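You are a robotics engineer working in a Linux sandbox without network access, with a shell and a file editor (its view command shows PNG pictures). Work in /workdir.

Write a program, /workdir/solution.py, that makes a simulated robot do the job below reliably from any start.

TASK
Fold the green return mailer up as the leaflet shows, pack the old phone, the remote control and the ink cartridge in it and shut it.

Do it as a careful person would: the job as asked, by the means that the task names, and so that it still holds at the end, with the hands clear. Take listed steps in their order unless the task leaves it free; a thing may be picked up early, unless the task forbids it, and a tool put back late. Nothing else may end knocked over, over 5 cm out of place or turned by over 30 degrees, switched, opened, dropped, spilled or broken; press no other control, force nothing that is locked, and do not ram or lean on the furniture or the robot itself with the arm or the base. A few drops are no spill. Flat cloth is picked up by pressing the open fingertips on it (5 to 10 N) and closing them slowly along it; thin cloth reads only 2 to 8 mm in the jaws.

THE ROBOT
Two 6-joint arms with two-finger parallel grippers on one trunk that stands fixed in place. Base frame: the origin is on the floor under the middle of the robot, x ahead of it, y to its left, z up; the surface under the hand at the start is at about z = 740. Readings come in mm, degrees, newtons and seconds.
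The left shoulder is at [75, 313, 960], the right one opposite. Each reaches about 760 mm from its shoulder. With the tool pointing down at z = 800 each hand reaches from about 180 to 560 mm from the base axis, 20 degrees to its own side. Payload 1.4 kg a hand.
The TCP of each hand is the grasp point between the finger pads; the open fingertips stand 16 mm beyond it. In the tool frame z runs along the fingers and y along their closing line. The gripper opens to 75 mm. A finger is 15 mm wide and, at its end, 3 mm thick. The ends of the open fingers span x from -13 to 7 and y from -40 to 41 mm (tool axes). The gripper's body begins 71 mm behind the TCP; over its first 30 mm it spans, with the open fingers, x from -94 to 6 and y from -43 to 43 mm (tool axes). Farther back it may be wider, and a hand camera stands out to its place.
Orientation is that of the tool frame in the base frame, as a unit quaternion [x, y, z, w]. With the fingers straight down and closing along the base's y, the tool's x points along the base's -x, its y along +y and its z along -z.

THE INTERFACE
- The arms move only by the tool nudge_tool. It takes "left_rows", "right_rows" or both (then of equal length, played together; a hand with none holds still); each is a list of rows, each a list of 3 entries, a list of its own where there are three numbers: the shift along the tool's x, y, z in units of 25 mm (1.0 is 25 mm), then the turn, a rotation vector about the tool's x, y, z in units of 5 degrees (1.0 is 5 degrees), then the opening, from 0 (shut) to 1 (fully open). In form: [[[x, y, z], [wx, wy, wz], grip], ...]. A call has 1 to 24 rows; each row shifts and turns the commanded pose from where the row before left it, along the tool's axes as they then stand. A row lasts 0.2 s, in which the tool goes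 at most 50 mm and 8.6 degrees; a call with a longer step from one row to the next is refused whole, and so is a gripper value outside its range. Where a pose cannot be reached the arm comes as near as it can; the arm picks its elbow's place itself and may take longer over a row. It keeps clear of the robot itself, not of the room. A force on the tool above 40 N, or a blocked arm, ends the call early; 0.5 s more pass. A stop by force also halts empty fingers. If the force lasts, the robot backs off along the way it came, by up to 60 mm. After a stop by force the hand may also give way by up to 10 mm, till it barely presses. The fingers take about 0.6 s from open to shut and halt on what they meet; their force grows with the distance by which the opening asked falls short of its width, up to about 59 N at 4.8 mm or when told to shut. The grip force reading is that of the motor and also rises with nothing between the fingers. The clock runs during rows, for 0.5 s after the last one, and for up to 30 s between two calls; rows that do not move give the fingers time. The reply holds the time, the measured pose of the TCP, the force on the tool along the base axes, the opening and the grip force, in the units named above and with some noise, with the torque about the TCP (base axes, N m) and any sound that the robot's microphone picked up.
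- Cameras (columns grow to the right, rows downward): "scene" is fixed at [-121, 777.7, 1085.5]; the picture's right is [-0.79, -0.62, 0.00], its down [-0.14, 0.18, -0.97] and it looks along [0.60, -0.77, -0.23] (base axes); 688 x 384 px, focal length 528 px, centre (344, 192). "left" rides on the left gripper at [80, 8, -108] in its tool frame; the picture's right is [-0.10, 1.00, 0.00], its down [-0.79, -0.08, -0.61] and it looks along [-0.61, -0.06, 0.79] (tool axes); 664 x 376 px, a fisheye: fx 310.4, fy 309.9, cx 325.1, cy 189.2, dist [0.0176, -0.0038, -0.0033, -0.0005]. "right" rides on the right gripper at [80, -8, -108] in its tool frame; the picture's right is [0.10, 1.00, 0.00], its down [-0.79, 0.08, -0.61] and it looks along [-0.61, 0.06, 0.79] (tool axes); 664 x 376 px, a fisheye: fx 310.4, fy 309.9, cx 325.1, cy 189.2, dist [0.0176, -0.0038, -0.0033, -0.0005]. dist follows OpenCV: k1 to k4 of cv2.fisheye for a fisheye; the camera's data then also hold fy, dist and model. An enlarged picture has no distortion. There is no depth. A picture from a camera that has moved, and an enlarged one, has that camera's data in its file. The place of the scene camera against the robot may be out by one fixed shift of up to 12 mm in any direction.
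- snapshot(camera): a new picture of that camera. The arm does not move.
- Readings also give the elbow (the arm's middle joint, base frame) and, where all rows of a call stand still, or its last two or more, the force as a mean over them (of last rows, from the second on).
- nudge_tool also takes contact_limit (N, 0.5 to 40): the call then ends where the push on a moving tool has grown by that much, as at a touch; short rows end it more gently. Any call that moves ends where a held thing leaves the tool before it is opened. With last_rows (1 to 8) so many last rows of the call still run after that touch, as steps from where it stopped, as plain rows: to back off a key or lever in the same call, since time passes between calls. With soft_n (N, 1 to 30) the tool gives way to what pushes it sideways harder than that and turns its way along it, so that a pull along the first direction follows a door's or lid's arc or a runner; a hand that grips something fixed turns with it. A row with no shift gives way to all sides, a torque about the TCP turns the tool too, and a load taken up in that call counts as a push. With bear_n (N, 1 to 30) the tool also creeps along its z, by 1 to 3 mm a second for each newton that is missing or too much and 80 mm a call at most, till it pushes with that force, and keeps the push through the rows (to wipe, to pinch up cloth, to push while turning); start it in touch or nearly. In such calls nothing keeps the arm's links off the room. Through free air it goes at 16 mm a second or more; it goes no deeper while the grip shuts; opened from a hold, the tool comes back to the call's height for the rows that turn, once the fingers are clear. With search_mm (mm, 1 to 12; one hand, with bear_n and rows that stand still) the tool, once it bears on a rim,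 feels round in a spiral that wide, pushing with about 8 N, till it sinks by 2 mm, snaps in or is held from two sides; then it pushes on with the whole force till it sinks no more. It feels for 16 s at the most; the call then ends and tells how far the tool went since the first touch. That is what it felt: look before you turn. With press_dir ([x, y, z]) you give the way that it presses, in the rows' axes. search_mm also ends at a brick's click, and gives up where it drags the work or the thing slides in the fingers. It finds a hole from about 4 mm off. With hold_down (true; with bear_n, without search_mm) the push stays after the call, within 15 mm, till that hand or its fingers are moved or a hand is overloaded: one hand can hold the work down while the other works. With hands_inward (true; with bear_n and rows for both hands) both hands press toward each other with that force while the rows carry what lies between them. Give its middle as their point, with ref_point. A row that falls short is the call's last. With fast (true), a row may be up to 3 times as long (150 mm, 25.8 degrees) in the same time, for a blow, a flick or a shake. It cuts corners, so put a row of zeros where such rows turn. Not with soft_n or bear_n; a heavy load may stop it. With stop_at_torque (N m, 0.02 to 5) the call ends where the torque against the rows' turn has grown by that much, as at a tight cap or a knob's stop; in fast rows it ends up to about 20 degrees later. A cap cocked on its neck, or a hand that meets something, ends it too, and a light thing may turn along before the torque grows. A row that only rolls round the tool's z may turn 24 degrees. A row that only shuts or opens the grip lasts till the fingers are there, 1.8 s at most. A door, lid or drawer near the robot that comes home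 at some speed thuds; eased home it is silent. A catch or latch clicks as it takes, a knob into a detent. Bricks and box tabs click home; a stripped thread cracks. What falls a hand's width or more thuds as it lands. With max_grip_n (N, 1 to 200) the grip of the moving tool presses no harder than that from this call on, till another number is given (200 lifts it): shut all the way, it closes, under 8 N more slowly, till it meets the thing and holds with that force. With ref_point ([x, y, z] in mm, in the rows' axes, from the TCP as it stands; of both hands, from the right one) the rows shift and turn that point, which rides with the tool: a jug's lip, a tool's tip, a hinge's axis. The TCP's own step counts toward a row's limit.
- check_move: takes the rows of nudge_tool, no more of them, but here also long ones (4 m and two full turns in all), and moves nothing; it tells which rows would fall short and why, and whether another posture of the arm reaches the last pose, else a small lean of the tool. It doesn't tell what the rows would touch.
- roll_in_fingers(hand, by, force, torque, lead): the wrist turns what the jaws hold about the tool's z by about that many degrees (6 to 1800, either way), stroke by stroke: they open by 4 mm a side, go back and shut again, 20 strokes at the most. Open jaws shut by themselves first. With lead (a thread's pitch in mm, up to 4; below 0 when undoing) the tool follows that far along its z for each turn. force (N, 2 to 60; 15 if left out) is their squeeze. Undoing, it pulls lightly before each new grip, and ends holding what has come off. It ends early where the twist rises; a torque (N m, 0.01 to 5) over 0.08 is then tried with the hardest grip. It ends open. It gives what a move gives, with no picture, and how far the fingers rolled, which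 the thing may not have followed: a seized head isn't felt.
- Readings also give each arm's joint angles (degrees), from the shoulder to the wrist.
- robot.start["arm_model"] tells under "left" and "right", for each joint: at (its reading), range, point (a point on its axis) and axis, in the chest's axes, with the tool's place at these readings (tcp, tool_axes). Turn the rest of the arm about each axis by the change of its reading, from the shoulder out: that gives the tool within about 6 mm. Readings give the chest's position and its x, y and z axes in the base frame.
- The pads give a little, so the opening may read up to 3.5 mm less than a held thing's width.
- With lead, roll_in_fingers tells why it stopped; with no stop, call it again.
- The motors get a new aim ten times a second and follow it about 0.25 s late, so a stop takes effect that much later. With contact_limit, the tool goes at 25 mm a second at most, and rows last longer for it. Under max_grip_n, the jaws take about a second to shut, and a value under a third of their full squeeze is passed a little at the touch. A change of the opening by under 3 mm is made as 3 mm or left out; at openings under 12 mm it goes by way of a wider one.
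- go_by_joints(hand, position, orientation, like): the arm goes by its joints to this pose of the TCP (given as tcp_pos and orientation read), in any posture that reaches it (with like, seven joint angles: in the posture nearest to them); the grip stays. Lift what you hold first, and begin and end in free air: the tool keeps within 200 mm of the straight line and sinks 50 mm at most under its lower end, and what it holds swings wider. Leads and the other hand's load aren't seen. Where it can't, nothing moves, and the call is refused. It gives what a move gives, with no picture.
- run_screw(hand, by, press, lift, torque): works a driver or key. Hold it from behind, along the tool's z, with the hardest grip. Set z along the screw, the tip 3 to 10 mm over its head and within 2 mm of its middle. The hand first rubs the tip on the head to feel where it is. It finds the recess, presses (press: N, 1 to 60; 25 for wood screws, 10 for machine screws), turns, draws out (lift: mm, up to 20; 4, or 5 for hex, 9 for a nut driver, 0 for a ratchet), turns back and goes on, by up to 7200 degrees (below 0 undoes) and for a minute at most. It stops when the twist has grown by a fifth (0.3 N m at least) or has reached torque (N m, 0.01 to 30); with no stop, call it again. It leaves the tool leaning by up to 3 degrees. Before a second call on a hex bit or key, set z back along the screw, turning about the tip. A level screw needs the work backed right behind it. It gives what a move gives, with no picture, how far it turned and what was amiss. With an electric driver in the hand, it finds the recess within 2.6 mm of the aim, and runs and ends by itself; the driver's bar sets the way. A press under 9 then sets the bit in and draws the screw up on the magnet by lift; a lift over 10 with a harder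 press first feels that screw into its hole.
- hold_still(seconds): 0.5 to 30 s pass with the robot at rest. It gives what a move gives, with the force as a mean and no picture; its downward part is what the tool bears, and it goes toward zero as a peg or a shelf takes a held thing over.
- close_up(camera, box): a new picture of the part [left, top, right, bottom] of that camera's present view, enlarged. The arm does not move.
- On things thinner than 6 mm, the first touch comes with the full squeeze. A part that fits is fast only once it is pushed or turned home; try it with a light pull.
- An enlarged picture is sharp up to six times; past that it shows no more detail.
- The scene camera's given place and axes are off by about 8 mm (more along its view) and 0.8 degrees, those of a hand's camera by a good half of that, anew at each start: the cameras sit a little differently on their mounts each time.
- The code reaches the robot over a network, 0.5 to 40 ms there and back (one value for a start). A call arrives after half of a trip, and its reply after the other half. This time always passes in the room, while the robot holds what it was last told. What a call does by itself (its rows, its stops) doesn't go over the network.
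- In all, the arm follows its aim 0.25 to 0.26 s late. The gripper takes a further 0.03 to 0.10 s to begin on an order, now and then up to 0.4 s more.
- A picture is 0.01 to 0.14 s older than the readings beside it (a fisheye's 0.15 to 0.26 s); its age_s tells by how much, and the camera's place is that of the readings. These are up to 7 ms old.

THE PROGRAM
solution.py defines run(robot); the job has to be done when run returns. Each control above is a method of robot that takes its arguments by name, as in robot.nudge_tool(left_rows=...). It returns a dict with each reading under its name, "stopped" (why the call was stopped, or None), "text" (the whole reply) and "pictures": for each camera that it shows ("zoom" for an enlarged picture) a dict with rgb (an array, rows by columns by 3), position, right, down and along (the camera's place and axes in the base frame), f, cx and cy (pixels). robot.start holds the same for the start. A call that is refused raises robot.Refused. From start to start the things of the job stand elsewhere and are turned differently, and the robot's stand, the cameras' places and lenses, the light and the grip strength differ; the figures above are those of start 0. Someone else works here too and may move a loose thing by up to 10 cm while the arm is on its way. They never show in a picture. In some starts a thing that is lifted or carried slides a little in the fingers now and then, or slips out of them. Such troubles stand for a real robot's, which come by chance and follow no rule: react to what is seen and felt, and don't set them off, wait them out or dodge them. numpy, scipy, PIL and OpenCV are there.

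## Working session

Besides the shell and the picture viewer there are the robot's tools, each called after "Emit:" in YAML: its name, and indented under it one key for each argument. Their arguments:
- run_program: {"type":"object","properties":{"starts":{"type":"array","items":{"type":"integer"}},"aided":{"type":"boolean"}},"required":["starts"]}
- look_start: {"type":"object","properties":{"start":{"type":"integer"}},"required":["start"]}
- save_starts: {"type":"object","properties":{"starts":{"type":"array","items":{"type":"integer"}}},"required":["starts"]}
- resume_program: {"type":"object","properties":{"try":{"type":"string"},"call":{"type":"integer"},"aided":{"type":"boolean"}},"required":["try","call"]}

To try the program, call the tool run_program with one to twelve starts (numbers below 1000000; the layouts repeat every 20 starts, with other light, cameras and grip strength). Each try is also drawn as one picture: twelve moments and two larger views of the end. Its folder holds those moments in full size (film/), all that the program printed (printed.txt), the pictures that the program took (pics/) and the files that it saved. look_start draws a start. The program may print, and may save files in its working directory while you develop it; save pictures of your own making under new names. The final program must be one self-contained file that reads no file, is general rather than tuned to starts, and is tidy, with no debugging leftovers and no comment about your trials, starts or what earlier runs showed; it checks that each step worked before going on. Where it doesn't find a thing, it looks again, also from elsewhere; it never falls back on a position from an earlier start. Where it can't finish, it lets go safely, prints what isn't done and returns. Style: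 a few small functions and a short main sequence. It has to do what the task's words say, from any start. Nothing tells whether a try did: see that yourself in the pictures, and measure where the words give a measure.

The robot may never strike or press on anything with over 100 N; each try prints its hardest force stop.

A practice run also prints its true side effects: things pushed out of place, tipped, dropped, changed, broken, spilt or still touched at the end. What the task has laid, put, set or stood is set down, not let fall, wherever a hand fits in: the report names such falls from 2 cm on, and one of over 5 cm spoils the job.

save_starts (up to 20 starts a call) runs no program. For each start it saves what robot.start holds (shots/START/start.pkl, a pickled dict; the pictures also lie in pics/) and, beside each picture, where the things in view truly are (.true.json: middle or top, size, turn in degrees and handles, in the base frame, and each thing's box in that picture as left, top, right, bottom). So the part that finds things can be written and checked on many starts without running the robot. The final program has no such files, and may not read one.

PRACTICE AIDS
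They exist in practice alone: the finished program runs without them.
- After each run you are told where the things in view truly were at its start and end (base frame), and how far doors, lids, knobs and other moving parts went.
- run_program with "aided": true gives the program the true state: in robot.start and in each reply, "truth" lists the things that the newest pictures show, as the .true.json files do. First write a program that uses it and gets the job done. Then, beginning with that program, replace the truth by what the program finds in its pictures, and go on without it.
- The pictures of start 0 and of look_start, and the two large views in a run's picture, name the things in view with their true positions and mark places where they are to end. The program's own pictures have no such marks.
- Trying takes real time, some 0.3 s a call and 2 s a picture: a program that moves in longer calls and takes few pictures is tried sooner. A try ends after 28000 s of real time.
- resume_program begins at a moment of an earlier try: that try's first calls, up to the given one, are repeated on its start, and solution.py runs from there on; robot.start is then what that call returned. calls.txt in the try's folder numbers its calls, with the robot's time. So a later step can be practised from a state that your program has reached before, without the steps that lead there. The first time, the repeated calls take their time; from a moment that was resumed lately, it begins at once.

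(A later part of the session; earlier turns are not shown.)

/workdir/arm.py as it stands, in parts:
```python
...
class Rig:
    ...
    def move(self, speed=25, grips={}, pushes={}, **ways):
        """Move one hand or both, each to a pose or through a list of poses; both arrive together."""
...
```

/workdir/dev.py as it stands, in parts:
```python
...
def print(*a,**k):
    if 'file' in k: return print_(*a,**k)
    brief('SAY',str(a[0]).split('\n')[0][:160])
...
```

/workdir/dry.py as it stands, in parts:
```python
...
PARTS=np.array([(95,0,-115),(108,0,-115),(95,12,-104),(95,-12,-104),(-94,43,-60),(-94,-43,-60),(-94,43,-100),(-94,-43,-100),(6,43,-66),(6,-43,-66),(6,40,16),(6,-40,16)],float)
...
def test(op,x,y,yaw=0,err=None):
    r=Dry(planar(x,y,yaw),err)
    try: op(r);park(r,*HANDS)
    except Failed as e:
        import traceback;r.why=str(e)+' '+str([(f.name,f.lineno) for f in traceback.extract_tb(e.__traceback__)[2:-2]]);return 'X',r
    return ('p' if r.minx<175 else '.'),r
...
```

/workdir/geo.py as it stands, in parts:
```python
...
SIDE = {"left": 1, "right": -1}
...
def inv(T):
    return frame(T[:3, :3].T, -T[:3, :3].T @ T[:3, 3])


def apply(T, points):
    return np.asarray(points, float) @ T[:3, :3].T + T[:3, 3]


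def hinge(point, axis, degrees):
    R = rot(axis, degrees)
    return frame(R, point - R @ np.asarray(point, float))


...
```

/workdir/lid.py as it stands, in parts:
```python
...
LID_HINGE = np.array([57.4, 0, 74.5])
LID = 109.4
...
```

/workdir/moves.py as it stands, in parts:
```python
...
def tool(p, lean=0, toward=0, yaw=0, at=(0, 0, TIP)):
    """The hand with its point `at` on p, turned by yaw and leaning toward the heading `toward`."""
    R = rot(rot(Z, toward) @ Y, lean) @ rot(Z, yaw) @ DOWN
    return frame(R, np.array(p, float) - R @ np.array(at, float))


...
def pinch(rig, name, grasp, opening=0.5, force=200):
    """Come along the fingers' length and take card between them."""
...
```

```bash
cd /workdir && cat tray.py lid.py job.py dev.py exp.py
```

```text
from fold import *
# --------------------------------------------------------- building the tray

WORK_X = 365


def raise_back_wall(rig, name, start, end):
    """Take the back wall, which stands at `start` degrees, by the ear on the hand's side and turn it up."""
    s, arm, helper = SIDE[name], rig[name], rig[other(name)]
    grasp = tool((88 + start / 5, s * 95.5, 22), end - 47, 0, 0)

    def turned(angle):
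        return rig.box @ hinge((56.5, 0, CARD / 2), Y, -angle) @ grasp

    pinch(rig, name, turned(start), 0.4)
    arm.pusher = apply(inv(grasp), (56.5, s * 95, 0))
    if start:
        slide = planar(WORK_X + 5, rig.box[1, 3], 0) @ inv(rig.box)
        rig.move(speed=6, **{hand.name: slide @ hand.goal for hand in (arm, helper) if hand.width < 10})
        rig.box = slide @ rig.box
        if helper.width < 10:
            let_go(rig, helper.name)
    rig.move(speed=8, pushes={name: -3 * Z}, **{name: turned(start + 3)})
    rig.move(speed=8, pushes={name: -5 * Z}, **{name: [turned(a) for a in np.linspace(start + 8, end, 6)]})
    rig.hold(1)
    check(arm.width > 1.2, "the back wall's ear slipped away")
    rig.box, rig.angle["back"] = frame(p=gap(arm.goal, arm.pose)[:3] * (1, 1, 0)) @ rig.box, end - 3


def side_wall(rig, name, u, tilt):
    s = SIDE[name]
    return Flap(rig, name, name + " outer", (u, s * 98.2, s * 90), 73.2, -s * 90, tilt=tilt)


def roll(rig, name):
    """With the open fingers astride a curled side, raise its outer wall and roll its inner wall into the tray."""
    flap = side_wall(rig, name, -5, 25)
    outer = rig.angle[name + " outer"]
    slope = min(outer + rig.angle.get(name + " top", 0) + rig.angle[name + " inner"], 160)

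    def on_inner_wall(first, second, lean, off=0):
        first = max(first, outer)
        x, _, z = rot(Y, -first) @ X * 76.5 + rot(Y, -max(first + second, slope)) @ X * 42
        return flap.tip(x + off, z, lean, 31)

    behind = on_inner_wall(0, 0, 48, 40)
    rig.move(speed=30, grips={name: 62 / 75}, **{name: [raised(behind, 70), behind]})
    for angles in ((0, 0, 48), (outer + 8, 58, 48), (58, 66, 46), (72, 70, 42), (85, 74, 37)):
        flap.go(8, on_inner_wall(*angles), (-1.5, 0, 0))
    flap.go(8, flap.tip(-50, 80, 30, 31), (-1.5, 0, 0))
    rig.angle.update({name + " outer": 50, name + " top": 36, name + " inner": 74})
    for z, lean, width in ((48, 12, 55), (42, 0, 48), (30, 0, 38), (18, 0, 28)):
        rig.move(speed=5, grips={name: width / 75}, pushes={name: flap.H[:3, :3] @ (-1, 0, -2)},
                 **{name: flap.tip(1.4, z, lean, -width / 2)})
    rig.move(speed=5, **{name: flap.tip(1.4, 20, 0, -7)})
    rig.hold(4, **{name: 12 / 75})


def latch(rig, name):
    """Bring the tabs over their slots with the fingers and press on the wall's top with the palm till they click."""
    flap, arm = side_wall(rig, name, 10, 35), rig[name]

    def bear(force, z=8):
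        flap.go(3, [flap.tip(1.4, z, 0, -5)] * 3, force * np.array([-0.1, -0.1 * SIDE[name], -1]))
        rig.hold(2)

    arm.pusher, rig.heard = np.array([6, 0, -66]), []
    for squeeze, limit in ((4, 30), (7, 31), (4, 32), (14, 33)):
        bear(0, 16)
        rig.squeeze(name, squeeze)
        check(arm.width > 6, "the inner wall is not between the fingers")
        for force in (6, 12, 16, 19, 22, 24, 26, 28):
            bear(force)
            if np.linalg.norm(arm.force) > limit:
                break
        rig.hold(20, **{name: 13 / 75})
        if "click" in str(rig.heard):
            break
    rig.robot.hold_still(seconds=6)
    bear(0, 16)
    check("click" in str(rig.heard), "the tabs did not click")
    rig.angle.update({name + " outer": 90, name + " top": 87, name + " inner": 93, "front": 88, "back": 89})
    rig.latched.add(name)
    let_go(rig, name)


def roll_and_latch(rig, name):
    track(rig, [name], [name + " outer", name + " inner"])
    roll(rig, name)
    latch(rig, name)


def build_side(rig, name):
    """Roll one side over the ears while the other hand holds the back wall up, or the finished side."""
    holder = other(name)
    if holder in rig.latched:
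        pinch(rig, holder, side_wall(rig, holder, 5, 35).tip(1.4, 26, 0, -5), 0.45, 15)
        if rig.box[0, 3] < WORK_X - 5:
            rig.box = planar(WORK_X + 5, rig.box[1, 3], 0)
            rig.move(speed=6, **{holder: side_wall(rig, holder, 5, 35).tip(1.4, 26, 0, -5)})
        rig.bear(**{holder: -5 * Z})
    else:
        if rig.angle.get("back", 0) < 30:
            raise_back_wall(rig, name, 0, 47)
        raise_back_wall(rig, holder, rig.angle["back"], 90)
    attempt(rig, "rolling the %s side" % name, lambda: name in rig.latched, roll_and_latch, name, hands=[name],
            worked=[name + " outer", name + " inner"])
    let_go(rig, holder)


def build_tray(rig):
    first = near_hand(rig)
    for name in (first, other(first)):
        attempt(rig, "building the %s side" % name, lambda: name in rig.latched, build_side, name, worked=["back", name + " outer"])


def slide_tray(rig, goal):
    """Pinch the front wall and slide the tray over the table."""
    name = near_hand(rig)
    grasp = tool((-57, SIDE[name] * 45, 50), yaw=-SIDE[name] * 90)
    pinch(rig, name, rig.box @ grasp, 0.4, 30)
    rig.move(speed=8, **{name: goal @ grasp})
    rig.settle(name, within=2, tries=3)
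    rig.box = goal
    let_go(rig, name, 60)


def place_tray(rig, x, y):
    goal = planar(x, y, 0)
    attempt(rig, "sliding the tray", lambda: stands_at(rig, goal, 12), slide_tray, goal)
from things import *
# ---------------------------------------------------------------------- lid

LID_HINGE = np.array([57.4, 0, 74.5])
LID = 109.4


def forward(angle):
    """The direction that has turned from upright toward the front by that angle."""
    return rot(Y, -angle) @ Z


def bend(rig, name, grasp, point, axis, angles, width, push, seconds):
    """Pinch a flap and turn it with the wrist, then open the fingers and push it on with one of them."""
    B, arm, (wrist, top, rest) = rig.box, rig[name], angles
    out = unit(apply(grasp, TIP * Z) - point)
    finger = -np.sign(np.cross(axis, out) @ grasp[:3, 1]) * Y

    def at(angle, width=CARD):
        turned = hinge(point, axis, min(angle, wrist)) @ grasp
        tip = apply(hinge(point, axis, angle) @ grasp, TIP * Z)
        return B @ frame(p=tip - apply(turned, TIP * Z + finger * (width - CARD) / 2)) @ turned

    def reached():
        rig.hold(1)
        p = apply(inv(B) @ arm.pose, TIP * Z + finger * (arm.width - CARD) / 2) - point
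        return np.degrees(np.arctan2(p @ np.cross(axis, out), p @ out)) % 360

    pinch(rig, name, at(0))
    arm.pusher = apply(inv(grasp), point)
    rig.move(speed=12, pushes={name: B[:3, :3] @ push * (0.3 if push[2] else 0)}, **{name: [at(a) for a in np.linspace(5, wrist, 12)]})
    arm.pusher = TIP * Z + finger * width / 2
    rig.move(speed=5, grips={name: width / 75}, **{name: at(wrist + 5, width)})
    now, share = reached(), 1
    for _ in range(10):
        rig.move(speed=4, pushes={name: B[:3, :3] @ push * share}, **{name: at(min(now + 18, top + 2), width)})
        before, now = now, reached()
        if now > top - 2:
            break
        share = min(1.75, share + 0.25 * (now < before + 8))
    rig.robot.hold_still(seconds=seconds)
    rig.move(speed=10, pushes={name: 0 * Z}, **{name: [at(a, width) for a in np.linspace(top - 15, rest, 4)]})
    arm.pusher = TIP * Z
    rig.move(speed=15, **{name: arm.goal @ frame(p=-55 * Z)})
    park(rig, name)


def crease_wing(rig, name):
    """Crease a wing square, while the other hand holds the lid by the tuck."""
    s, holder = SIDE[name], other(name)
    pinch(rig, holder, rig.box @ tool(LID_HINGE + (0, -s * 68, LID + 25), 70, -s * 90, s * 90))
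    bend(rig, name, tool((57.4, s * 135, 136), 58, s * 90, -s * 90), np.array([57.4, s * 87, 136]), s * Z,
         (124, 156, 88), 17, np.array([1, -s * 0.5, 0]), 14)
    let_go(rig, holder, 50)
    rig.angle[name + " wing"] = 90


def crease_tuck(rig, name):
    s, apex = SIDE[name], LID_HINGE + (0, SIDE[name] * 20, LID)
    pin(rig, other(name), -25, 93, 35, 10, 77)
    bend(rig, name, tool(apex + 52 * Z, 45, s * 90, -s * 90), apex, -Y, (68, 111, 55), 32, np.array([2, 0, -5]), 5)
    rig.angle.update(lid=2, tuck=64)
    lift(rig, 40, other(name))


def shut(rig, name):
    """Astride the tuck's crease: bend the tuck in past the front wall, then press the lid down."""
    s, B, reach = SIDE[name], rig.box, 50
    lid, tuck = rig.angle["back"] + rig.angle.get("lid", 0) - 90, rig.angle["tuck"]

    def astride(lid, tuck, width, lean, finger):
        apex = LID_HINGE + (0, s * 10, 0) + LID * forward(lid)
        if finger < 0:
            p = apex + reach * forward(lid + tuck) - 1.4 * forward(lid + tuck + 90)
        else:
            p = apex - reach * forward(lid) - 1.4 * forward(lid + 90)
        corner = (6, finger * s * width / 2, TIP)
        return B @ tool(p, lean, 180, -s * 90, corner) @ hinge(corner, Y, -np.interp(lid, (60, 90), (58, 25)))

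    def go(lid, tuck, width, lean, finger, down):
        rig[name].pusher = np.array([6, (finger > 0) * s * width / 2, TIP])
        rig.move(speed=6, grips={name: width / 75}, pushes={name: -down * Z},
                 **{name: astride(lid, tuck, width, lean, finger)})

    def lean(lid, tuck):
        return np.clip(lid + tuck / 2 - 90, -32, 24)

    inside = lid > 66 and tuck > 75
    first = astride(lid, 90, 75, 3, 1) if inside else astride(lid, tuck, 75, lean(lid, tuck), -1)
    rig.move(speed=35, grips={name: 1}, **{name: [frame(p=B[:3, 1] * s * 50) @ raised(first, 35), raised(first, 20)]})
    rig.move(speed=15, **{name: raised(first, 5)})
    rig.settle(name, within=2, tries=2)
    if not inside:
        go(lid, tuck + 3, 75, lean(lid, tuck), -1, 2)
        way = [(lid + 6, 90), (lid + 12, 100)] if lid < 12 else [(lid + 2, 114)]
        way += [(a, b) for a, b in ((25, 106), (38, 114), (50, 118), (60, 118), (68, 114)) if a > way[-1][0]]
        for lid, tuck in way:
            go(lid, tuck, min(75, 2 * reach * np.cos(np.radians(tuck / 2)) + 2.4), lean(lid, tuck), -1, 3 + 0.5 * (lid > 20))
    B = frame(p=gap(rig[name].goal, rig[name].pose)[:3] * (1, 1, 0)) @ B
    go(max(lid, 76), 90, 75, 3, 1, 7)
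    go(91, 90, 75, -3, 1, 11)
    rig.robot.hold_still(seconds=20)
    rig.angle.update(lid=91, tuck=88)
    lift(rig, 120, name)


def close(rig):
    place_tray(rig, 366, -35)
    for name in HANDS:
        attempt(rig, "creasing the %s wing" % name, lambda: rig.angle.get(name + " wing", 0) > 62, crease_wing, name,
                worked=[name + " wing"])
    attempt(rig, "creasing the tuck flap", lambda: rig.angle.get("tuck", 0) > 55, crease_tuck, "left", worked=["lid", "tuck"])
    place_tray(rig, 362, -38)
    attempt(rig, "shutting the lid", lambda: rig.angle["lid"] > 85, shut, "left", worked=["lid", "tuck"])
    flaps = ["left wing", "right wing", "tuck"]
    track(rig, worked=flaps)
    check(all(rig.angle[part] > 60 for part in flaps), "a flap of the lid is not inside")
from lid import *
# ------------------------------------------------------------------ the job

STAGES = {"laying out the blank": lay_out, "creasing its flaps": crease_flaps, "building the tray": build_tray,
          "packing the three things": pack, "shutting the mailer": close}


def run(robot):
    rig, to_do = Rig(robot), list(STAGES)
    try:
        while to_do:
            STAGES[to_do[0]](rig)
            to_do.pop(0)
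        print("The mailer is folded, packed and shut.")
    except (Failed, robot.Refused) as trouble:
        back_off(rig, *HANDS)
        print("Stopped at: %s. Not done: %s." % (trouble, ", ".join(to_do)))
import pickle, glob, os, time, traceback, sys
np.set_printoptions(precision=1, suppress=True, linewidth=220)
def log(*a):
    with open('log.txt','a') as f: print(*a,file=f)
def brief(*a):
    log('##',*a)
import builtins;print_=builtins.print
SHORT={'front wall':'F','back wall':'B','lid':'Lid','tuck flap':'Tuck'}
PART={'front':'F','back':'B','lid':'Lid','tuck':'Tuck'}
for _h in HANDS:
    for _t,_p,_k in(('front ear','front ear','fe'),('back ear','back ear','be'),('outer wall','outer','o'),('wall top','top','t'),('inner wall','inner','i'),('lid wing','wing','w')):
        SHORT[_h+' '+_t]=PART[_h+' '+_p]=_h[0]+_k
def I(v): return '['+' '.join('%d'%round(x) for x in v)+']'
def absorb(rig,reply):
    T=rig.__dict__.setdefault('truth',{})
    for x in reply.get('truth',[]):
        k=x['name'].replace('green return mailer ','')
        if k in SHORT: T[SHORT[k]]=x['now']
        elif k=='green return mailer': T['box']=(*x['centre'],x['yaw']+90,x['tilt'])
        elif k in('old phone','remote control','ink cartridge'): T[k.split()[-1][:4]]=(*x['centre'],x['yaw']+90,x.get('tilt',0))
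def changes(rig):
    old=rig.__dict__.setdefault('old',{});ch=[]
    for k,a in rig.__dict__.get('truth',{}).items():
        if np.abs(np.array(a)-np.array(old.get(k,0))).max()>1.5: ch.append('%s=%s'%(k,I(a) if np.ndim(a) else '%.0f'%a));old[k]=a
    return ' '.join(ch)
def who():
    f=sys._getframe(2);n=[]
    while f:
        c=f.f_code.co_name
        if c not in('play','move','_logged','_track','<module>','run','trial','attempt','go','bear','<lambda>','_survey','send','hold') and f.f_globals is globals(): n.append(c)
        f=f.f_back
    return '<'.join(n[:2])
_send=Rig.send
def _logged(rig,rows,**o):
    try: return _send(rig,rows,**o)
    finally:
        if 'reply' not in rig.__dict__: return
        absorb(rig,rig.reply);s=''
        for h in rows:
            a=rig[h];d=inv(rig.box)[:3,:3]@gap(a.goal,a.pose)[:3]
            s+=' %s%s o%s w%.1f'%(h[0].upper(),I(apply(inv(rig.box)@a.pose,TIP*Z)),I(d),a.width)+(' f%s'%I(a.force) if np.abs(a.push).max()>7 else '')
        snd=[str(v) for k,v in rig.reply.items() if 'sound' in k or 'hear' in k]
        log('%.0f'%rig.reply['time_s'],who()+s,changes(rig),*snd)
        t=[l[:90] for l in rig.reply['text'].split('\n') if ('stopped' in l and 'held thing' not in l) or 'out of reach' in l]
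        if t: brief('!',who(),t)
Rig.send=_logged
_reh=Rig.rehearse
def _rehearsed(rig,orders):
    before={h:[p[0,3] for p,_ in o] for h,o in orders.items()};r=_reh(rig,orders)
    d=max(p[0,3]-x for h,o in orders.items() for (p,_),x in zip(o,before[h]))
    if d>0: log('%.0f'%rig.reply['time_s'] if 'reply' in rig.__dict__ else 0,'shy',d)
    return r
Rig.rehearse=_rehearsed
_look=Rig.look
def _looked(rig,name):
    snap=rig.robot.snapshot
    class R:
        def snapshot(s,**k):
            r=snap(**k);absorb(rig,r);return r
    rob,rig.robot=rig.robot,R()
    try: p=_look(rig,name)
    finally: rig.robot=rob
    p['truth']=dict(rig.__dict__.get('truth',{}));rig.__dict__.setdefault('pics',[]).append(p);return p
Rig.look=_looked
def dump(rig,tag,**more):
    rig.n=rig.__dict__.get('n',0)+1
    pics=[{k:v for k,v in p.items() if k!='colours'} for p in rig.__dict__.pop('pics',[])]
    pickle.dump(dict(pics=pics,box=rig.box,angle=dict(rig.angle),off=rig.__dict__.get('off'),**more),open('d%02d_%s.pkl'%(rig.n,tag),'wb'))
def truebox(rig):
    b=rig.truth.get('box');return planar(b[0],b[1],b[3]) if b else rig.box
def mark(rig,name):
    rig.hold()
    d={k:v for k,v in rig.__dict__.items() if k not in('robot','arms','pics')}
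    pickle.dump((d,{h:rig[h].__dict__ for h in HANDS}),open('ck_%s_%.1f.pkl'%(name,rig.reply['time_s']),'wb'))
def restore(robot):
    best=None
    for f in sorted(glob.glob('/workdir/runs/*/ck_*.pkl'),reverse=True):
        if abs(float(f.split('_')[-1][:-4])-robot.start['time_s'])<0.15 and os.path.getsize(f)>0:
            d,arms=pickle.load(open(f,'rb'))
            e=sum(np.abs(np.array(d['reply'][h+'_tcp_pos'])-robot.start[h+'_tcp_pos']).sum() for h in HANDS)
            if best is None or e<best[0]-0.3: best=(e,f,d,arms)
    e,f,d,arms=best;log('restored',f,e)
    rig=Rig.__new__(Rig);rig.__dict__.update(d);rig.robot=robot;rig.arms={}
    for h in HANDS:
        rig.arms[h]=Arm.__new__(Arm);rig[h].__dict__.update(arms[h]);rig[h].sent=rig[h].__dict__.get('sent',rig[h].command)
    return rig
_fit=fit_mailer
def fit_mailer(*a,**k):
    r=_fit(*a,**k);fit_mailer.q=r[2];return r
_track=track
def track(rig,hands=HANDS,worked=()):
    before=(rig.box,dict(rig.angle))
    try: _track(rig,hands,worked)
    finally:
        e=gap(rig.__dict__.get('off',np.eye(4))@truebox(rig),rig.box)
        T=rig.__dict__.get('truth',{})
        ang=' '.join('%s=%.0f/%.0f'%(PART[k],a,T.get(PART[k],np.nan)) for k,a in rig.angle.items() if k in worked or abs(a-T.get(PART[k],a))>4)
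        brief('%.0f'%rig.reply['time_s'],who(),I([*rig.box[:2,3],heading(rig.box)]),'e%.1f,%.1f,%.1f q%.2f'%(*e[[0,1,5]],fit_mailer.q),ang)
        dump(rig,'track',before=before,worked=list(worked))
    if len(hands)==2: mark(rig,'t%d'%rig.n)
_cal=calibrate
def calibrate(*a):
    r=_cal(*a);calibrate.m=r[1];calibrate.n=len(a[1]);return r
_survey=survey
def survey(rig,views):
    try: r=_survey(rig,views)
    except Exception: dump(rig,'survey');raise
    rig.off=rig.box@inv(truebox(rig));m=calibrate.m
    brief('survey n%d'%calibrate.n,I([*rig.box[:2,3],heading(rig.box)]),'off',gap(truebox(rig),rig.box)[[0,1,5]],'max %.1f rms %.2f'%(np.abs(m).max(),m[36:].std()),'tips',np.abs(m[-8:]).max().round(1))
    rig.pics=r;dump(rig,'survey',arms={h:rig[h].__dict__ for h in HANDS});mark(rig,'s%d'%rig.n);return r
_plan=plan
def plan(rig,p):
    g=_plan(rig,p);brief('plan',g[:2,3],'edge',rig.edge);return g
_find=find_things
def find_things(rig,pics):
    r=_find(rig,pics);T=rig.truth;o=''
    for p in r:
        k=min(('phon','cont','cart'),key=lambda k:np.linalg.norm(np.array(T.get(k,(0,0))[:2])-p[:2,3]))
        if k in T: e=gap(rig.off@planar(*T[k][:2],T[k][3]),p);o+=' %s%s e%.0f,%.0f,%.0f'%(k,I(p[:2,3]),e[0],e[1],(e[5]+90)%180-90)
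    brief('things',len(pics),o);rig.pics=pics;dump(rig,'things',edge=rig.edge);return r
def print(*a,**k):
    if 'file' in k: return print_(*a,**k)
    brief('SAY',str(a[0]).split('\n')[0][:160])
def scene(rig,p=(0,0,40),size=160):
    c=rig.scene
    P=apply(inv(camera_pose(c)),apply(rig.box,p));x,y=project(c,P);w=size/P[2]*c['f']
    rig.robot.close_up(camera='scene',box=[int(max(0,x-w*1.4)),int(max(0,y-w)),int(min(688,x+w*1.4)),int(min(384,y+w))])
def run(robot):
    try:
        if robot.start['time_s']>1: rig=restore(robot)
        else: rig=Rig(robot);rig.scene={k:v for k,v in robot.start['pictures']['scene'].items() if k!='rgb'};absorb(rig,robot.start)
        trial(rig);brief('END',rig.truth and {k:round(v) for k,v in rig.truth.items() if np.ndim(v)==0})
    except (Failed,robot.Refused) as e: brief('FAILED',str(e)[:200],[(f.name,f.lineno) for f in traceback.extract_tb(e.__traceback__)[2:5]])
    except Exception as e: brief(traceback.format_exc()[-700:])
def trial(rig):
    if not rig.angle: lay_out(rig)
    if len(rig.latched)<2:
        crease_flaps(rig);build_tray(rig)
    if 'left wing' not in rig.angle: pack(rig)
    close(rig)
```

```bash
cd /workdir && cat L.sh; ./L.sh 076_start42 1224 1320 170 | head -50; echo; ./L.sh 076_start64 1330 1390 170 | head -40
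```

```text
#!/bin/bash
awk -v a=$2 -v b=$3 '$1+0>=a && $1+0<=b && $1!="##"' /workdir/runs/$1*/log.txt | grep -v '^[0-9]* hold<\(settle\|mark\|tour\)' | grep "${5:-.}" | cut -c1-${4:-130}
1224 park<let_go L[-48 248 221] o[2 -4 1] w74.9 
1227 mark<track L[-54 257 220] o[1 0 0] w74.9 R[-81 -241 219] o[0 2 -1] w74.6 
1230 approach<press R[-29 -96 116] o[-4 -3 -2] w0.0 
1231 set_down<press R[-28 -94 83] o[-3 -1 -2] w0.0 
1232 settle<set_down L[-54 256 220] o[1 0 0] w74.9 R[-26 -93 82] o[-1 0 -2] w0.0 
1233 settle<set_down R[-24 -95 84] o[1 -2 -1] w0.0 
1234 settle<set_down R[-25 -92 85] o[0 1 0] w0.0 
1235 set_down<press R[-26 -92 79] o[-1 1 1] w0.0 
1236 set_down<press R[-25 -92 77] o[0 1 -1] w0.0 
1237 set_down<press R[-25 -93 75] o[0 0 -3] w0.0 f[1 0 12] 
1239 approach<pinch L[59 62 277] o[2 0 -1] w37.9 
1240 settle<pinch L[58 62 277] o[1 -1 -1] w37.9 R[-25 -93 75] o[0 0 -3] w0.0 f[0 -1 13] 
1242 pinch<bend L[55 22 234] o[-2 2 -2] w37.9 
1243 squeeze<pinch L[56 21 234] o[-1 1 -2] w2.0 
1246 bend<crease_tuck L[10 21 202] o[1 1 -1] w2.0 Lid=2 Tuck=67
1247 bend<crease_tuck L[4 21 185] o[2 1 0] w32.2 Lid=9 Tuck=52
1248 reached<bend L[4 21 185] o[2 1 -1] w32.2 R[-25 -93 75] o[0 0 -3] w0.0 f[2 -1 13] 
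1250 bend<crease_tuck L[4 23 172] o[4 3 2] w32.5 Lid=13 Tuck=56
1250 reached<bend L[4 23 172] o[3 3 2] w32.5 R[-25 -93 75] o[0 0 -3] w0.0 f[2 -1 14] 
1252 bend<crease_tuck L[7 22 168] o[5 2 11] w32.6 Lid=15
1252 reached<bend L[7 22 168] o[5 2 11] w32.6 R[-25 -93 75] o[0 0 -3] w0.0 f[1 0 13] 
1254 bend<crease_tuck L[9 21 165] o[5 1 13] w32.8 
1254 reached<bend L[9 21 165] o[6 1 13] w32.8 R[-25 -93 75] o[0 0 -3] w0.0 f[1 0 12] 
1255 bend<crease_tuck L[11 20 163] o[7 0 12] w32.8 f[-5 2 12] Lid=16
1256 reached<bend L[11 20 163] o[7 0 12] w32.8 f[-4 3 10] R[-25 -93 75] o[0 0 -3] w0.0 f[1 -1 12] 
1257 bend<crease_tuck L[11 21 162] o[6 1 11] w32.8 f[-4 2 11] 
1257 reached<bend L[11 21 162] o[7 1 11] w32.8 f[-5 1 11] R[-25 -93 75] o[0 0 -3] w0.0 f[1 -1 12] 
1258 bend<crease_tuck L[11 21 162] o[7 1 11] w32.8 f[-5 3 12] 
1259 reached<bend L[11 21 162] o[7 1 11] w32.8 f[-5 4 11] R[-25 -93 75] o[0 0 -3] w0.0 f[1 0 12] 
1260 bend<crease_tuck L[11 21 162] o[7 1 11] w32.8 f[-5 2 12] 
1260 reached<bend L[11 21 162] o[7 1 11] w32.8 f[-4 2 11] R[-25 -93 75] o[0 0 -3] w0.0 f[1 0 13] 
1261 bend<crease_tuck L[11 21 162] o[7 1 11] w32.8 f[-5 2 11] 
1262 reached<bend L[11 21 162] o[7 1 11] w32.8 f[-4 3 11] R[-25 -93 75] o[0 0 -3] w0.0 f[1 -2 12] 
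1262 bend<crease_tuck L[11 21 162] o[7 1 11] w32.8 f[-4 2 12] 
1263 reached<bend L[11 21 162] o[7 1 11] w32.8 f[-4 2 10] R[-25 -93 75] o[0 0 -3] w0.0 f[1 0 12] 
1264 bend<crease_tuck L[11 21 162] o[7 1 11] w32.8 f[-5 2 10] 
1265 reached<bend L[11 21 162] o[7 1 11] w32.8 f[-5 3 11] R[-25 -93 75] o[0 0 -3] w0.0 f[2 0 13] 
1272 bend<crease_tuck L[9 19 210] o[2 -1 8] w32.1 Lid=8 Tuck=31
1274 bend<crease_tuck L[-25 57 228] o[1 -2 4] w32.1 
1274 park<bend L[-26 58 225] o[0 -1 1] w32.1 
1277 park<bend L[-46 251 218] o[8 -2 -2] w74.8 
1279 lift<crease_tuck R[-25 -91 117] o[0 2 -1] w0.0 
1280 park<track R[-24 -91 136] o[1 2 -1] w0.0 
1283 park<track R[-83 -244 221] o[-2 2 1] w75.0 
1286 mark<track L[-58 251 218] o[-1 0 -2] w74.8 R[-84 -247 220] o[-1 1 0] w75.0 
1288 approach<press R[-29 -97 115] o[-4 -4 -4] w0.0 
1290 set_down<press R[-29 -95 83] o[-3 -1 -1] w0.0 
1290 settle<set_down L[-58 251 218] o[0 0 -2] w74.8 R[-26 -94 83] o[-1 -1 -1] w0.0 
1292 settle<set_down R[-25 -94 84] o[0 -1 -1] w0.0 
1292 set_down<press R[-27 -94 78] o[-2 -1 0] w0.0 

1330 settle<set_down L[-54 253 220] o[0 0 0] w74.5 R[-28 -92 82] o[-3 1 -3] w0.0 
1331 settle<set_down R[-28 -94 82] o[-3 -1 -3] w0.0 
1332 settle<set_down R[-25 -94 84] o[0 -1 -1] w0.0 
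1333 set_down<press R[-26 -94 78] o[-1 -1 0] w0.0 
1334 set_down<press R[-26 -94 76] o[-1 -1 -2] w0.0 
1336 set_down<press R[-26 -95 74] o[-1 -2 -3] w0.0 f[0 1 11] 
1337 approach<pinch L[58 65 274] o[1 2 -5] w37.5 
1338 settle<pinch L[57 62 275] o[0 0 -3] w37.5 R[-26 -95 74] o[-1 -2 -4] w0.0 f[0 1 11] 
1339 settle<pinch L[59 63 280] o[2 0 2] w37.5 
1341 settle<pinch L[56 61 277] o[-1 -1 -1] w37.5 
1342 pinch<bend L[54 21 233] o[-3 1 -3] w37.5 
1344 squeeze<pinch L[56 20 232] o[-2 0 -3] w2.0 
1347 bend<crease_tuck L[9 21 202] o[0 1 -1] w2.0 Lid=2 Tuck=66
1349 bend<crease_tuck L[4 22 185] o[2 2 0] w32.2 Lid=9 Tuck=52
1350 reached<bend L[4 22 185] o[1 2 -1] w32.2 R[-26 -95 74] o[-1 -2 -4] w0.0 f[-1 1 11] 
1351 bend<crease_tuck L[4 22 173] o[4 2 3] w32.5 Lid=12 Tuck=56
1352 reached<bend L[4 22 173] o[4 2 3] w32.5 R[-26 -95 74] o[-1 -2 -4] w0.0 f[0 1 11] 
1353 bend<crease_tuck L[8 22 170] o[6 2 12] w32.5 
1354 reached<bend L[8 22 170] o[6 2 12] w32.5 R[-26 -95 74] o[-1 -2 -4] w0.0 f[1 2 11] 
1355 bend<crease_tuck L[9 22 168] o[7 2 13] w32.8 
1356 reached<bend L[9 22 168] o[7 2 13] w32.8 R[-26 -95 74] o[-1 -2 -4] w0.0 f[0 0 11] 
1357 bend<crease_tuck L[10 22 167] o[7 2 13] w32.8 f[-4 2 11] Lid=14
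1357 reached<bend L[11 22 166] o[7 2 13] w32.8 f[-4 2 10] R[-26 -95 74] o[-1 -2 -4] w0.0 f[0 1 11] 
1358 bend<crease_tuck L[13 22 165] o[9 2 14] w32.8 f[-3 2 11] 
1359 reached<bend L[13 22 164] o[9 2 13] w32.8 f[-4 2 11] R[-26 -95 74] o[-1 -2 -4] w0.0 f[0 0 11] 
1360 bend<crease_tuck L[15 22 164] o[10 2 13] w32.8 f[-4 2 11] 
1360 reached<bend L[15 22 164] o[10 2 13] w32.8 f[-4 2 11] R[-26 -95 74] o[-1 -2 -4] w0.0 f[0 1 12] 
1361 bend<crease_tuck L[15 22 164] o[10 2 13] w32.8 f[-5 1 11] 
1362 reached<bend L[15 22 164] o[10 2 13] w32.8 f[-4 1 12] R[-26 -95 74] o[-1 -2 -4] w0.0 f[-1 1 12] 
1363 bend<crease_tuck L[15 22 164] o[10 2 13] w32.8 f[-4 1 12] 
1363 reached<bend L[15 22 164] o[10 2 13] w32.8 f[-4 1 12] R[-26 -95 74] o[-1 -2 -4] w0.0 f[0 0 11] 
1364 bend<crease_tuck L[15 22 164] o[10 2 13] w32.8 f[-4 1 10] 
1365 reached<bend L[15 22 164] o[10 1 13] w32.8 f[-4 2 11] R[-26 -95 74] o[-1 -2 -4] w0.0 f[1 0 12] 
1366 bend<crease_tuck L[15 22 164] o[10 1 13] w32.8 f[-4 2 11] 
1366 reached<bend L[15 22 164] o[10 1 13] w32.8 f[-4 1 11] R[-26 -95 74] o[-1 -2 -4] w0.0 f[0 1 13] 
1374 bend<crease_tuck L[11 19 210] o[4 -1 8] w31.9 Lid=8 Tuck=31
1376 bend<crease_tuck L[-23 56 228] o[2 -3 4] w31.9 
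1376 park<bend L[-25 58 224] o[0 -1 0] w31.9 
1379 park<bend L[-44 249 219] o[9 -2 -1] w75.0 
1381 lift<crease_tuck R[-23 -94 118] o[2 -1 0] w0.0 
```

```bash
cd /workdir && grep -n "crease_tuck\|Tuck=" runs/076_start72/log.txt | cut -c1-170 | head -40
```

```text
733:1279 bend<crease_tuck L[10 21 204] o[1 1 1] w2.1 Tuck=67
734:1280 bend<crease_tuck L[4 19 188] o[1 -1 2] w32.3 Lid=8 Tuck=57
736:1283 bend<crease_tuck L[2 20 180] o[2 0 7] w32.6 Tuck=65
738:1284 bend<crease_tuck L[4 20 176] o[4 0 12] w32.6 Tuck=72
740:1286 bend<crease_tuck L[3 21 163] o[2 1 1] w32.5 Tuck=99
741:1287 reached<bend L[2 21 160] o[1 1 -1] w32.5 R[-26 -93 76] o[-1 0 -2] w0.0 f[1 -3 13] Tuck=103
742:1288 bend<crease_tuck L[9 21 154] o[4 1 4] w33.0 Lid=7 Tuck=119
744:1297 bend<crease_tuck L[10 19 210] o[4 -1 8] w32.1 Lid=0 Tuck=70
745:1298 bend<crease_tuck L[-25 56 228] o[1 -3 4] w32.1 
748:1304 lift<crease_tuck R[-24 -91 117] o[1 2 -1] w0.0 
751:## 1308 close [373 -38 2] e2.1,0.1,1.3 q0.93 Lid=0/0 Tuck=68/70 lw=85/92
753:1313 shut<close L[41 12 199] o[-6 5 -9] w75.0 Tuck=68
758:1318 shut<close L[43 8 183] o[-3 1 -3] w75.0 Lid=3 Tuck=72
759:1319 shut<close L[27 9 157] o[-3 2 -7] w75.0 B=91 Lid=9 Tuck=96
760:1320 shut<close L[17 10 150] o[-3 3 -3] w67.1 Lid=12 Tuck=104
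761:1322 shut<close L[1 10 137] o[-3 3 -3] w62.3 box=[368 -41 741 0 0] phon=[383 -56 751 91 0] Lid=24 Tuck=113
762:1324 shut<close L[-12 10 121] o[-5 3 -4] w55.4 box=[365 -41 741 2 0] phon=[380 -56 751 93 0] cont=[380 -50 767 269 0] Lid=39 Tuck=122
763:1326 shut<close L[-21 10 105] o[-6 3 -5] w54.3 box=[363 -41 741 2 0] phon=[378 -55 751 94 0] cont=[378 -50 767 -90 0] Lid=52 Tuck=125
766:1331 shut<close L[-24 -1 90] o[11 0 -3] w75.0 Lid=70 Tuck=104
767:1333 shut<close L[-36 3 79] o[2 4 0] w74.9 f[-3 6 13] box=[362 -44 741 5 0] phon=[379 -58 751 96 0] cont=[379 -52 767 -88 0] Lid=91 Tuck=88
771:## 1358 close [366 -42 6] e3.1,-0.9,0.3 q0.91 Lid=92/91 Tuck=88/88 lw=85/92
773:## 1361 close [366 -42 6] e3.1,-0.9,0.3 q0.91 lw=85/92 rw=90/92 Tuck=88/88
```

```bash
cd /workdir; cat dry.py | head -60; cat ck.sh; ./ck.sh 076_start42
```

```text
from lid import *
import lid,things,tray,fold,table,moves,pickle,glob
PARTS=np.array([(95,0,-115),(108,0,-115),(95,12,-104),(95,-12,-104),(-94,43,-60),(-94,-43,-60),(-94,43,-100),(-94,-43,-100),(6,43,-66),(6,-43,-66),(6,40,16),(6,-40,16)],float)
S=pickle.load(open('shots/5/start.pkl','rb'))
class Bot:
    Refused=KeyError
    def hold_still(self,seconds): pass
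class Dry(Rig):
    def __init__(s,box,err=None):
        s.robot=Bot();s.arms={h:Arm(S,h) for h in HANDS};s.heard=['click'];s.box=box;s.minx=999;s.latched=set();s.edge=400
        s.angle={'front':82,'tuck':68,'lid':0}
        for h in HANDS:
            a=s[h];s.angle.update({h+' outer':28,h+' inner':35})
            if err is not None: a.set_errors(err[h])
            a.q=a.solve(lookout(s,h),a.home)[0];a.relax()
    def send(s,rows,**o):
        for h,r in rows.items():
            a=s[h];a.q=a.aim;a.width=max(2,a.grip*75)
            for _,T in r:
                p=apply(T,PARTS);m=(p[:,2]>795)&(p[:,2]<870)
                if m.any(): s.minx=min(s.minx,p[m,0].min())
        s.heard=['click']
    def anchor(s,h): s[h].relax()
    def settle(s,*a,**k): pass
for m in (lid,things,tray,fold,table,moves): m.check=lambda *a:None;m.track=lambda *a,**k:None
things.hover=lambda rig,name,spot,grasp:(approach(rig,1,**{name:raised(grasp(spot),60)}),spot)[1]
def test(op,x,y,yaw=0,err=None):
    r=Dry(planar(x,y,yaw),err)
    try: op(r);park(r,*HANDS)
    except Failed as e:
        import traceback;r.why=str(e)+' '+str([(f.name,f.lineno) for f in traceback.extract_tb(e.__traceback__)[2:-2]]);return 'X',r
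    return ('p' if r.minx<175 else '.'),r
def tab(name,op,xs=(325,340,355,370,385),ys=(-110,-75,-35,0,40),why=True):
    R=[[test(op,x,y) for x in xs] for y in ys]
    print(name.ljust(10),' | '.join(''.join(c for c,_ in row) for row in R),flush=True)
    if why:
        seen=set()
        for row in R:
            for c,r in row:
                if c=='X' and (k:=r.why.split('] ',1)[1]) not in seen: seen.add(k);print('     ',r.box[:2,3],r.why)
#!/bin/bash
d=$(ls -d /workdir/runs/$1*)
for f in $(ls $d/ck_*.pkl | sort -t_ -k4 -n); do t=${f##*_}; t=${t%.pkl}; echo -n "$(basename $f .pkl | cut -c4-):$(grep " $t s nudge" $d/calls.txt | tail -1 | cut -d' ' -f1) "; done; echo
s1_32.5:42 t2_56.9:79 t3_79.6:118 s4_140.2:187 t5_226.1:261 t6_289.0:329 t7_351.6:399 t8_402.9:440 t9_453.5:479 t10_520.4:559 t11_588.2:635 t14_744.0:799 t17_826.4:884 t21_879.3:941 t26_971.6:1048 t31_1068.9:1159 t34_1165.8:1254 t35_1226.7:1309 t36_1285.6:1379 t37_1320.5:1423 t38_1355.0:1467 t39_1388.5:1509 
```

```bash
cd /workdir && cat > t1.py <<'E'
from dry import *
for lean in (35,45,55,65,75):
  for w in (68,80,90,100,112):
    def op(rig,name='left'):
        s, apex = SIDE[name], LID_HINGE + (0, SIDE[name] * 20, LID)
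        g=tool(apex + 52 * Z, lean, s * 90, -s * 90)
        pinch(rig,name,rig.box@g)
        rig.move(speed=12,**{name:[rig.box@hinge(apex,-Y,a)@g for a in np.linspace(5,w,12)]})
        op.q=rig[name].aim.copy();op.P=apply(inv(rig.box)@rig[name].goal,PARTS)
    out=''
    for x,y in ((366,-35),(380,-35),(390,-35),(366,-70),(380,-70),(366,0)):
        c,r=test(op,x,y);out+=c
    c,r=test(op,380,-35)
    print(lean,w,out,op.q.round() if c!='X' else r.why[:60], op.P[[0,4,5,6,7]].round().astype(int).tolist() if c!='X' else '')
E
python t1.py
```

```text
Traceback (most recent call last):
  File "/workdir/t1.py", line 12, in <module>
    c,r=test(op,x,y);out+=c
        ~~~~^^^^^^^^
  File "/workdir/dry.py", line 29, in test
    try: op(r);park(r,*HANDS)
         ~~^^^
  File "/workdir/t1.py", line 7, in op
    pinch(rig,name,rig.box@g)
    ~~~~~^^^^^^^^^^^^^^^^^^^^
  File "/workdir/moves.py", line 59, in pinch
    approach(rig, opening, **{name: grasp @ frame(p=-60 * Z)})
    ~~~~~~~~^^^^^^^^^^^^^^^^^^^^^^^^^^^^^^^^^^^^^^^^^^^^^^^^^^
  File "/workdir/moves.py", line 32, in approach
    rig.move(speed=40, grips={name: grip for name in poses},
    ~~~~~~~~^^^^^^^^^^^^^^^^^^^^^^^^^^^^^^^^^^^^^^^^^^^^^^^^
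  File "/workdir/arm.py", line 229, in move
    self.play(paths, grips, pushes)
    ~~~~~~~~~^^^^^^^^^^^^^^^^^^^^^^
  File "/workdir/arm.py", line 212, in play
    at = self.send(rows)
  File "/workdir/dry.py", line 20, in send
    p=apply(T,PARTS);m=(p[:,2]>795)&(p[:,2]<870)
  File "/workdir/geo.py", line 50, in apply
    return np.asarray(points, float) @ T[:3, :3].T + T[:3, 3]
                                       ~^^^^^^^^
TypeError: 'float' object is not subscriptable
```

```bash
cd /workdir && sed -i 's/for _,T in r:/for T,_ in r:/' dry.py && python t1.py
```

```text
35 68 ...... [ 56.   9. 143. -43. 108. -71.] [[-40, 173, 223], [-82, -13, 287], [-115, -13, 207], [-113, 10, 299], [-145, 10, 219]]
35 80 ...... [ 58.  21. 149. -71. 112. -81.] [[-46, 173, 202], [-101, -13, 255], [-116, -13, 171], [-133, 10, 261], [-148, 10, 176]]
35 90 XXXXXX the left hand cannot reach [372.  -6. 924.] [] 
35 100 XXXXXX the left hand cannot reach [373.  -6. 927.] [] 
35 112 XXXXXX the left hand cannot reach [373.  -6. 927.] [] 
45 68 ...... [ 50.   8. 148. -50.  93. -73.] [[-14, 180, 213], [-86, 7, 288], [-118, 7, 209], [-112, 36, 299], [-145, 36, 219]]
45 80 ...... [ 52.  21. 153. -76.  97. -82.] [[-19, 180, 197], [-105, 7, 256], [-120, 7, 171], [-133, 36, 261], [-148, 36, 176]]
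45 90 XXXXXX the left hand cannot reach [374.  -4. 928.] [] 
45 100 XXXXXX the left hand cannot reach [374.  -4. 927.] [] 
45 112 XXXXXX the left hand cannot reach [374.  -4. 926.] [] 
55 68 ...... [ 44.   9. 150. -57.  77. -75.] [[12, 182, 202], [-87, 28, 288], [-119, 28, 209], [-108, 61, 297], [-140, 61, 217]]
55 80 ...... [ 45.  22. 154. -80.  80. -83.] [[9, 182, 192], [-105, 28, 256], [-120, 28, 172], [-128, 61, 260], [-143, 61, 176]]
55 90 XXXXXX the left hand cannot reach [377.  -2. 928.] [] 
55 100 XXXXXX the left hand cannot reach [376.  -2. 927.] [] 
55 112 XXXXXX the left hand cannot reach [376.  -2. 926.] [] 
65 68 ...... [ 37.  12. 151. -63.  61. -75.] [[38, 179, 192], [-83, 49, 287], [-116, 49, 207], [-99, 85, 294], [-131, 85, 214]]
65 80 ...... [ 39.  24. 154. -83.  63. -83.] [[36, 179, 188], [-102, 49, 256], [-117, 49, 171], [-119, 85, 259], [-133, 85, 174]]
65 90 XXXXXX the left hand cannot reach [379.  -0. 928.] [] 
65 100 XXXXXX the left hand cannot reach [379.  -0. 927.] [] 
65 112 XXXXXX the left hand cannot reach [379.  -0. 931.] [] 
75 68 ...... [ 31.  18. 149. -69.  46. -74.] [[63, 171, 182], [-77, 69, 285], [-109, 69, 205], [-87, 108, 289], [-119, 108, 209]]
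75 80 .....X [ 32.  27. 151. -84.  47. -83.] [[63, 171, 183], [-95, 69, 254], [-110, 69, 170], [-105, 108, 256], [-120, 108, 172]]
75 90 XXXXXX the left hand cannot reach [382.   0. 928.] [] 
75 100 XXXXXX the left hand cannot reach [382.   0. 931.] [] 
75 112 XXXXXX the left hand cannot reach [382.   0. 931.] [] 
```

```bash
cd /workdir && for r in 42 59 72; do echo == $r; grep "^##" runs/076_start$r/log.txt | awk '/things|SAY pack|pack /' | cut -c4-200; done; cat viz.py
```

```text
== 42
things 6  cont[578 172] e7,-1,-0 phon[604 -378] e13,-4,-5 cart[324 260] e1,1,-1
things 1  phon[596 -376] e5,-2,-0
things 1 
SAY packing: the thing is not where it was seen
877 pack [378 -33 1] e2.2,-1.3,1.4 q0.94 li=93/98 lt=87/81
things 6  cont[576 172] e6,-1,-2 cart[324 260] e1,1,-0
things 8  cont[574 174] e4,2,2 cart[328 266] e5,7,-0
things 1  cart[326 260] e4,1,-0 cont[583 172] e13,-1,-0
things 1  cart[330 208] e6,0,-2 cont[584 170] e14,-3,-1
970 pack [377 -33 3] e2.2,-1.8,1.4 q0.92 li=93/98 lt=87/81
things 6  cont[578 172] e7,-1,-2
things 8  cont[572 174] e2,2,1
things 1  cont[565 176] e-5,3,-0 cont[708 94] e138,-79,19 cart[690 -118] e296,-83,0
things 1  cont[320 210] e2,-2,-1
1067 pack [377 -33 3] e2.2,-1.3,1.4 q0.92 li=93/98 lt=87/81
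things 6 
things 8 
== 59
things 6  cont[558 312] e2,5,3 cart[736 298] e19,0,-88
things 8  cont[558 314] e2,7,2 cart[720 306] e3,8,4
things 1  cont[554 312] e-1,5,2 cart[720 304] e3,7,0
things 1  cont[316 248] e-1,1,-1
932 pack [367 2 -1] e1.2,1.4,0.7 q0.94 lbe=84/90
things 6  cart[728 324] e11,27,-4
things 8  cart[720 304] e3,7,-2
things 1  cart[760 297] e43,-0,16
SAY packing: the left hand cannot reach [748. 297. 831.]
980 pack [367 1 -1] e0.7,-0.1,0.7 q0.94 lbe=84/90
things 6  cart[726 324] e10,27,-0
things 8  cart[722 304] e5,7,2
things 1  cart[810 300] e94,3,-2
SAY packing: the thing is not where it was seen
1030 pack [367 2 -1] e0.7,0.9,0.7 q0.94 lbe=84/90
things 6  cart[736 298] e19,0,86
things 8  cart[722 305] e5,8,-1
things 1  cart[809 298] e92,1,1
SAY packing: the thing is not where it was seen
1081 pack [366 3 -1] e0.2,1.9,0.7 q0.94 lbe=84/90
things 6  cart[732 296] e15,-1,81
things 8  cart[722 307] e5,10,2
things 1  cart[772 300] e55,3,-2
things 1  cart[712 302] e-5,4,2 cart[770 124] e53,-173,-81
SAY packing: the thing is not where it was seen
1137 pack [367 2 -1] e1.2,1.4,0.7 q0.94 lbe=84/90
things 6  cart[734 296] e17,-1,84
things 8  cart[724 306] e7,9,-2
things 1  cart[714 302] e-2,4,1 cart[733 98] e16,-199,5
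things 1  cart[316 248] e1,2,-2
1239 pack [367 2 -1] e1.2,1.4,0.7 q0.93 lbe=84/90
things 6 
things 8 
== 72
things 6  phon[502 -282] e9,-4,4 cont[576 190] e5,4,0 cart[502 294] e8,12,-3
things 1  phon[498 -278] e5,1,0 cont[576 204] e5,18,-8
things 1  phon[314 -284] e3,-0,1
940 pack [364 -41 1] e0.6,-0.4,0.8 q0.91 
things 6  cont[574 190] e3,4,0 cart[504 292] e9,10,-5
things 1  cont[572 193] e1,7,1 cart[494 288] e-0,6,1
things 1  cont[582 190] e11,3,0 cont[619 176] e48,-10,2 cart[436 362] e123,159,25
SAY packing: the thing is not where it was seen
993 pack [365 -41 1] e1.6,-0.4,0.8 q0.91 
things 6  cont[574 192] e3,6,2
things 8  cont[575 190] e4,4,0
things 1  cont[570 192] e-1,6,-1 cont[660 2] e89,-185,-66
things 1  cont[316 204] e-2,-1,-1 cont[436 356] e118,151,-4
1094 pack [364 -41 1] e0.6,-0.4,0.8 q0.91 
things 6 
things 8 
from table import *
import pickle,glob
def load(run,n): return pickle.load(open(glob.glob('runs/%s*/d%02d_*.pkl'%(run,n))[0],'rb'))
def overlay(p,box,angles,col=(255,0,0)):
    im=p['rgb'].copy();m=mailer_mask(p,folded(box,angles))
    cv2.drawContours(im,cv2.findContours(m,cv2.RETR_LIST,cv2.CHAIN_APPROX_NONE)[0],-1,col,1);return im
PART={'front':'F','back':'B','lid':'Lid','tuck':'Tuck'}
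for h in HANDS:
    for p_,k in(('front ear','fe'),('back ear','be'),('outer','o'),('top','t'),('inner','i'),('wing','w')): PART[h+' '+p_]=h[0]+k
def truth(d):
    T=d['pics'][-1]['truth'];b=T['box']
    return d['off']@planar(b[0],b[1],b[3]),{k:T.get(v,0) for k,v in PART.items()}
def save(ims,cols,scale=1,f='v/a.png'):
    ims=[cv2.resize(np.ascontiguousarray(i),None,fx=scale,fy=scale,interpolation=cv2.INTER_AREA) for i in ims]
    while len(ims)%cols: ims.append(ims[0]*0)
    cv2.imwrite(f,np.vstack([np.hstack(ims[i:i+cols]) for i in range(0,len(ims),cols)])[...,::-1])
```

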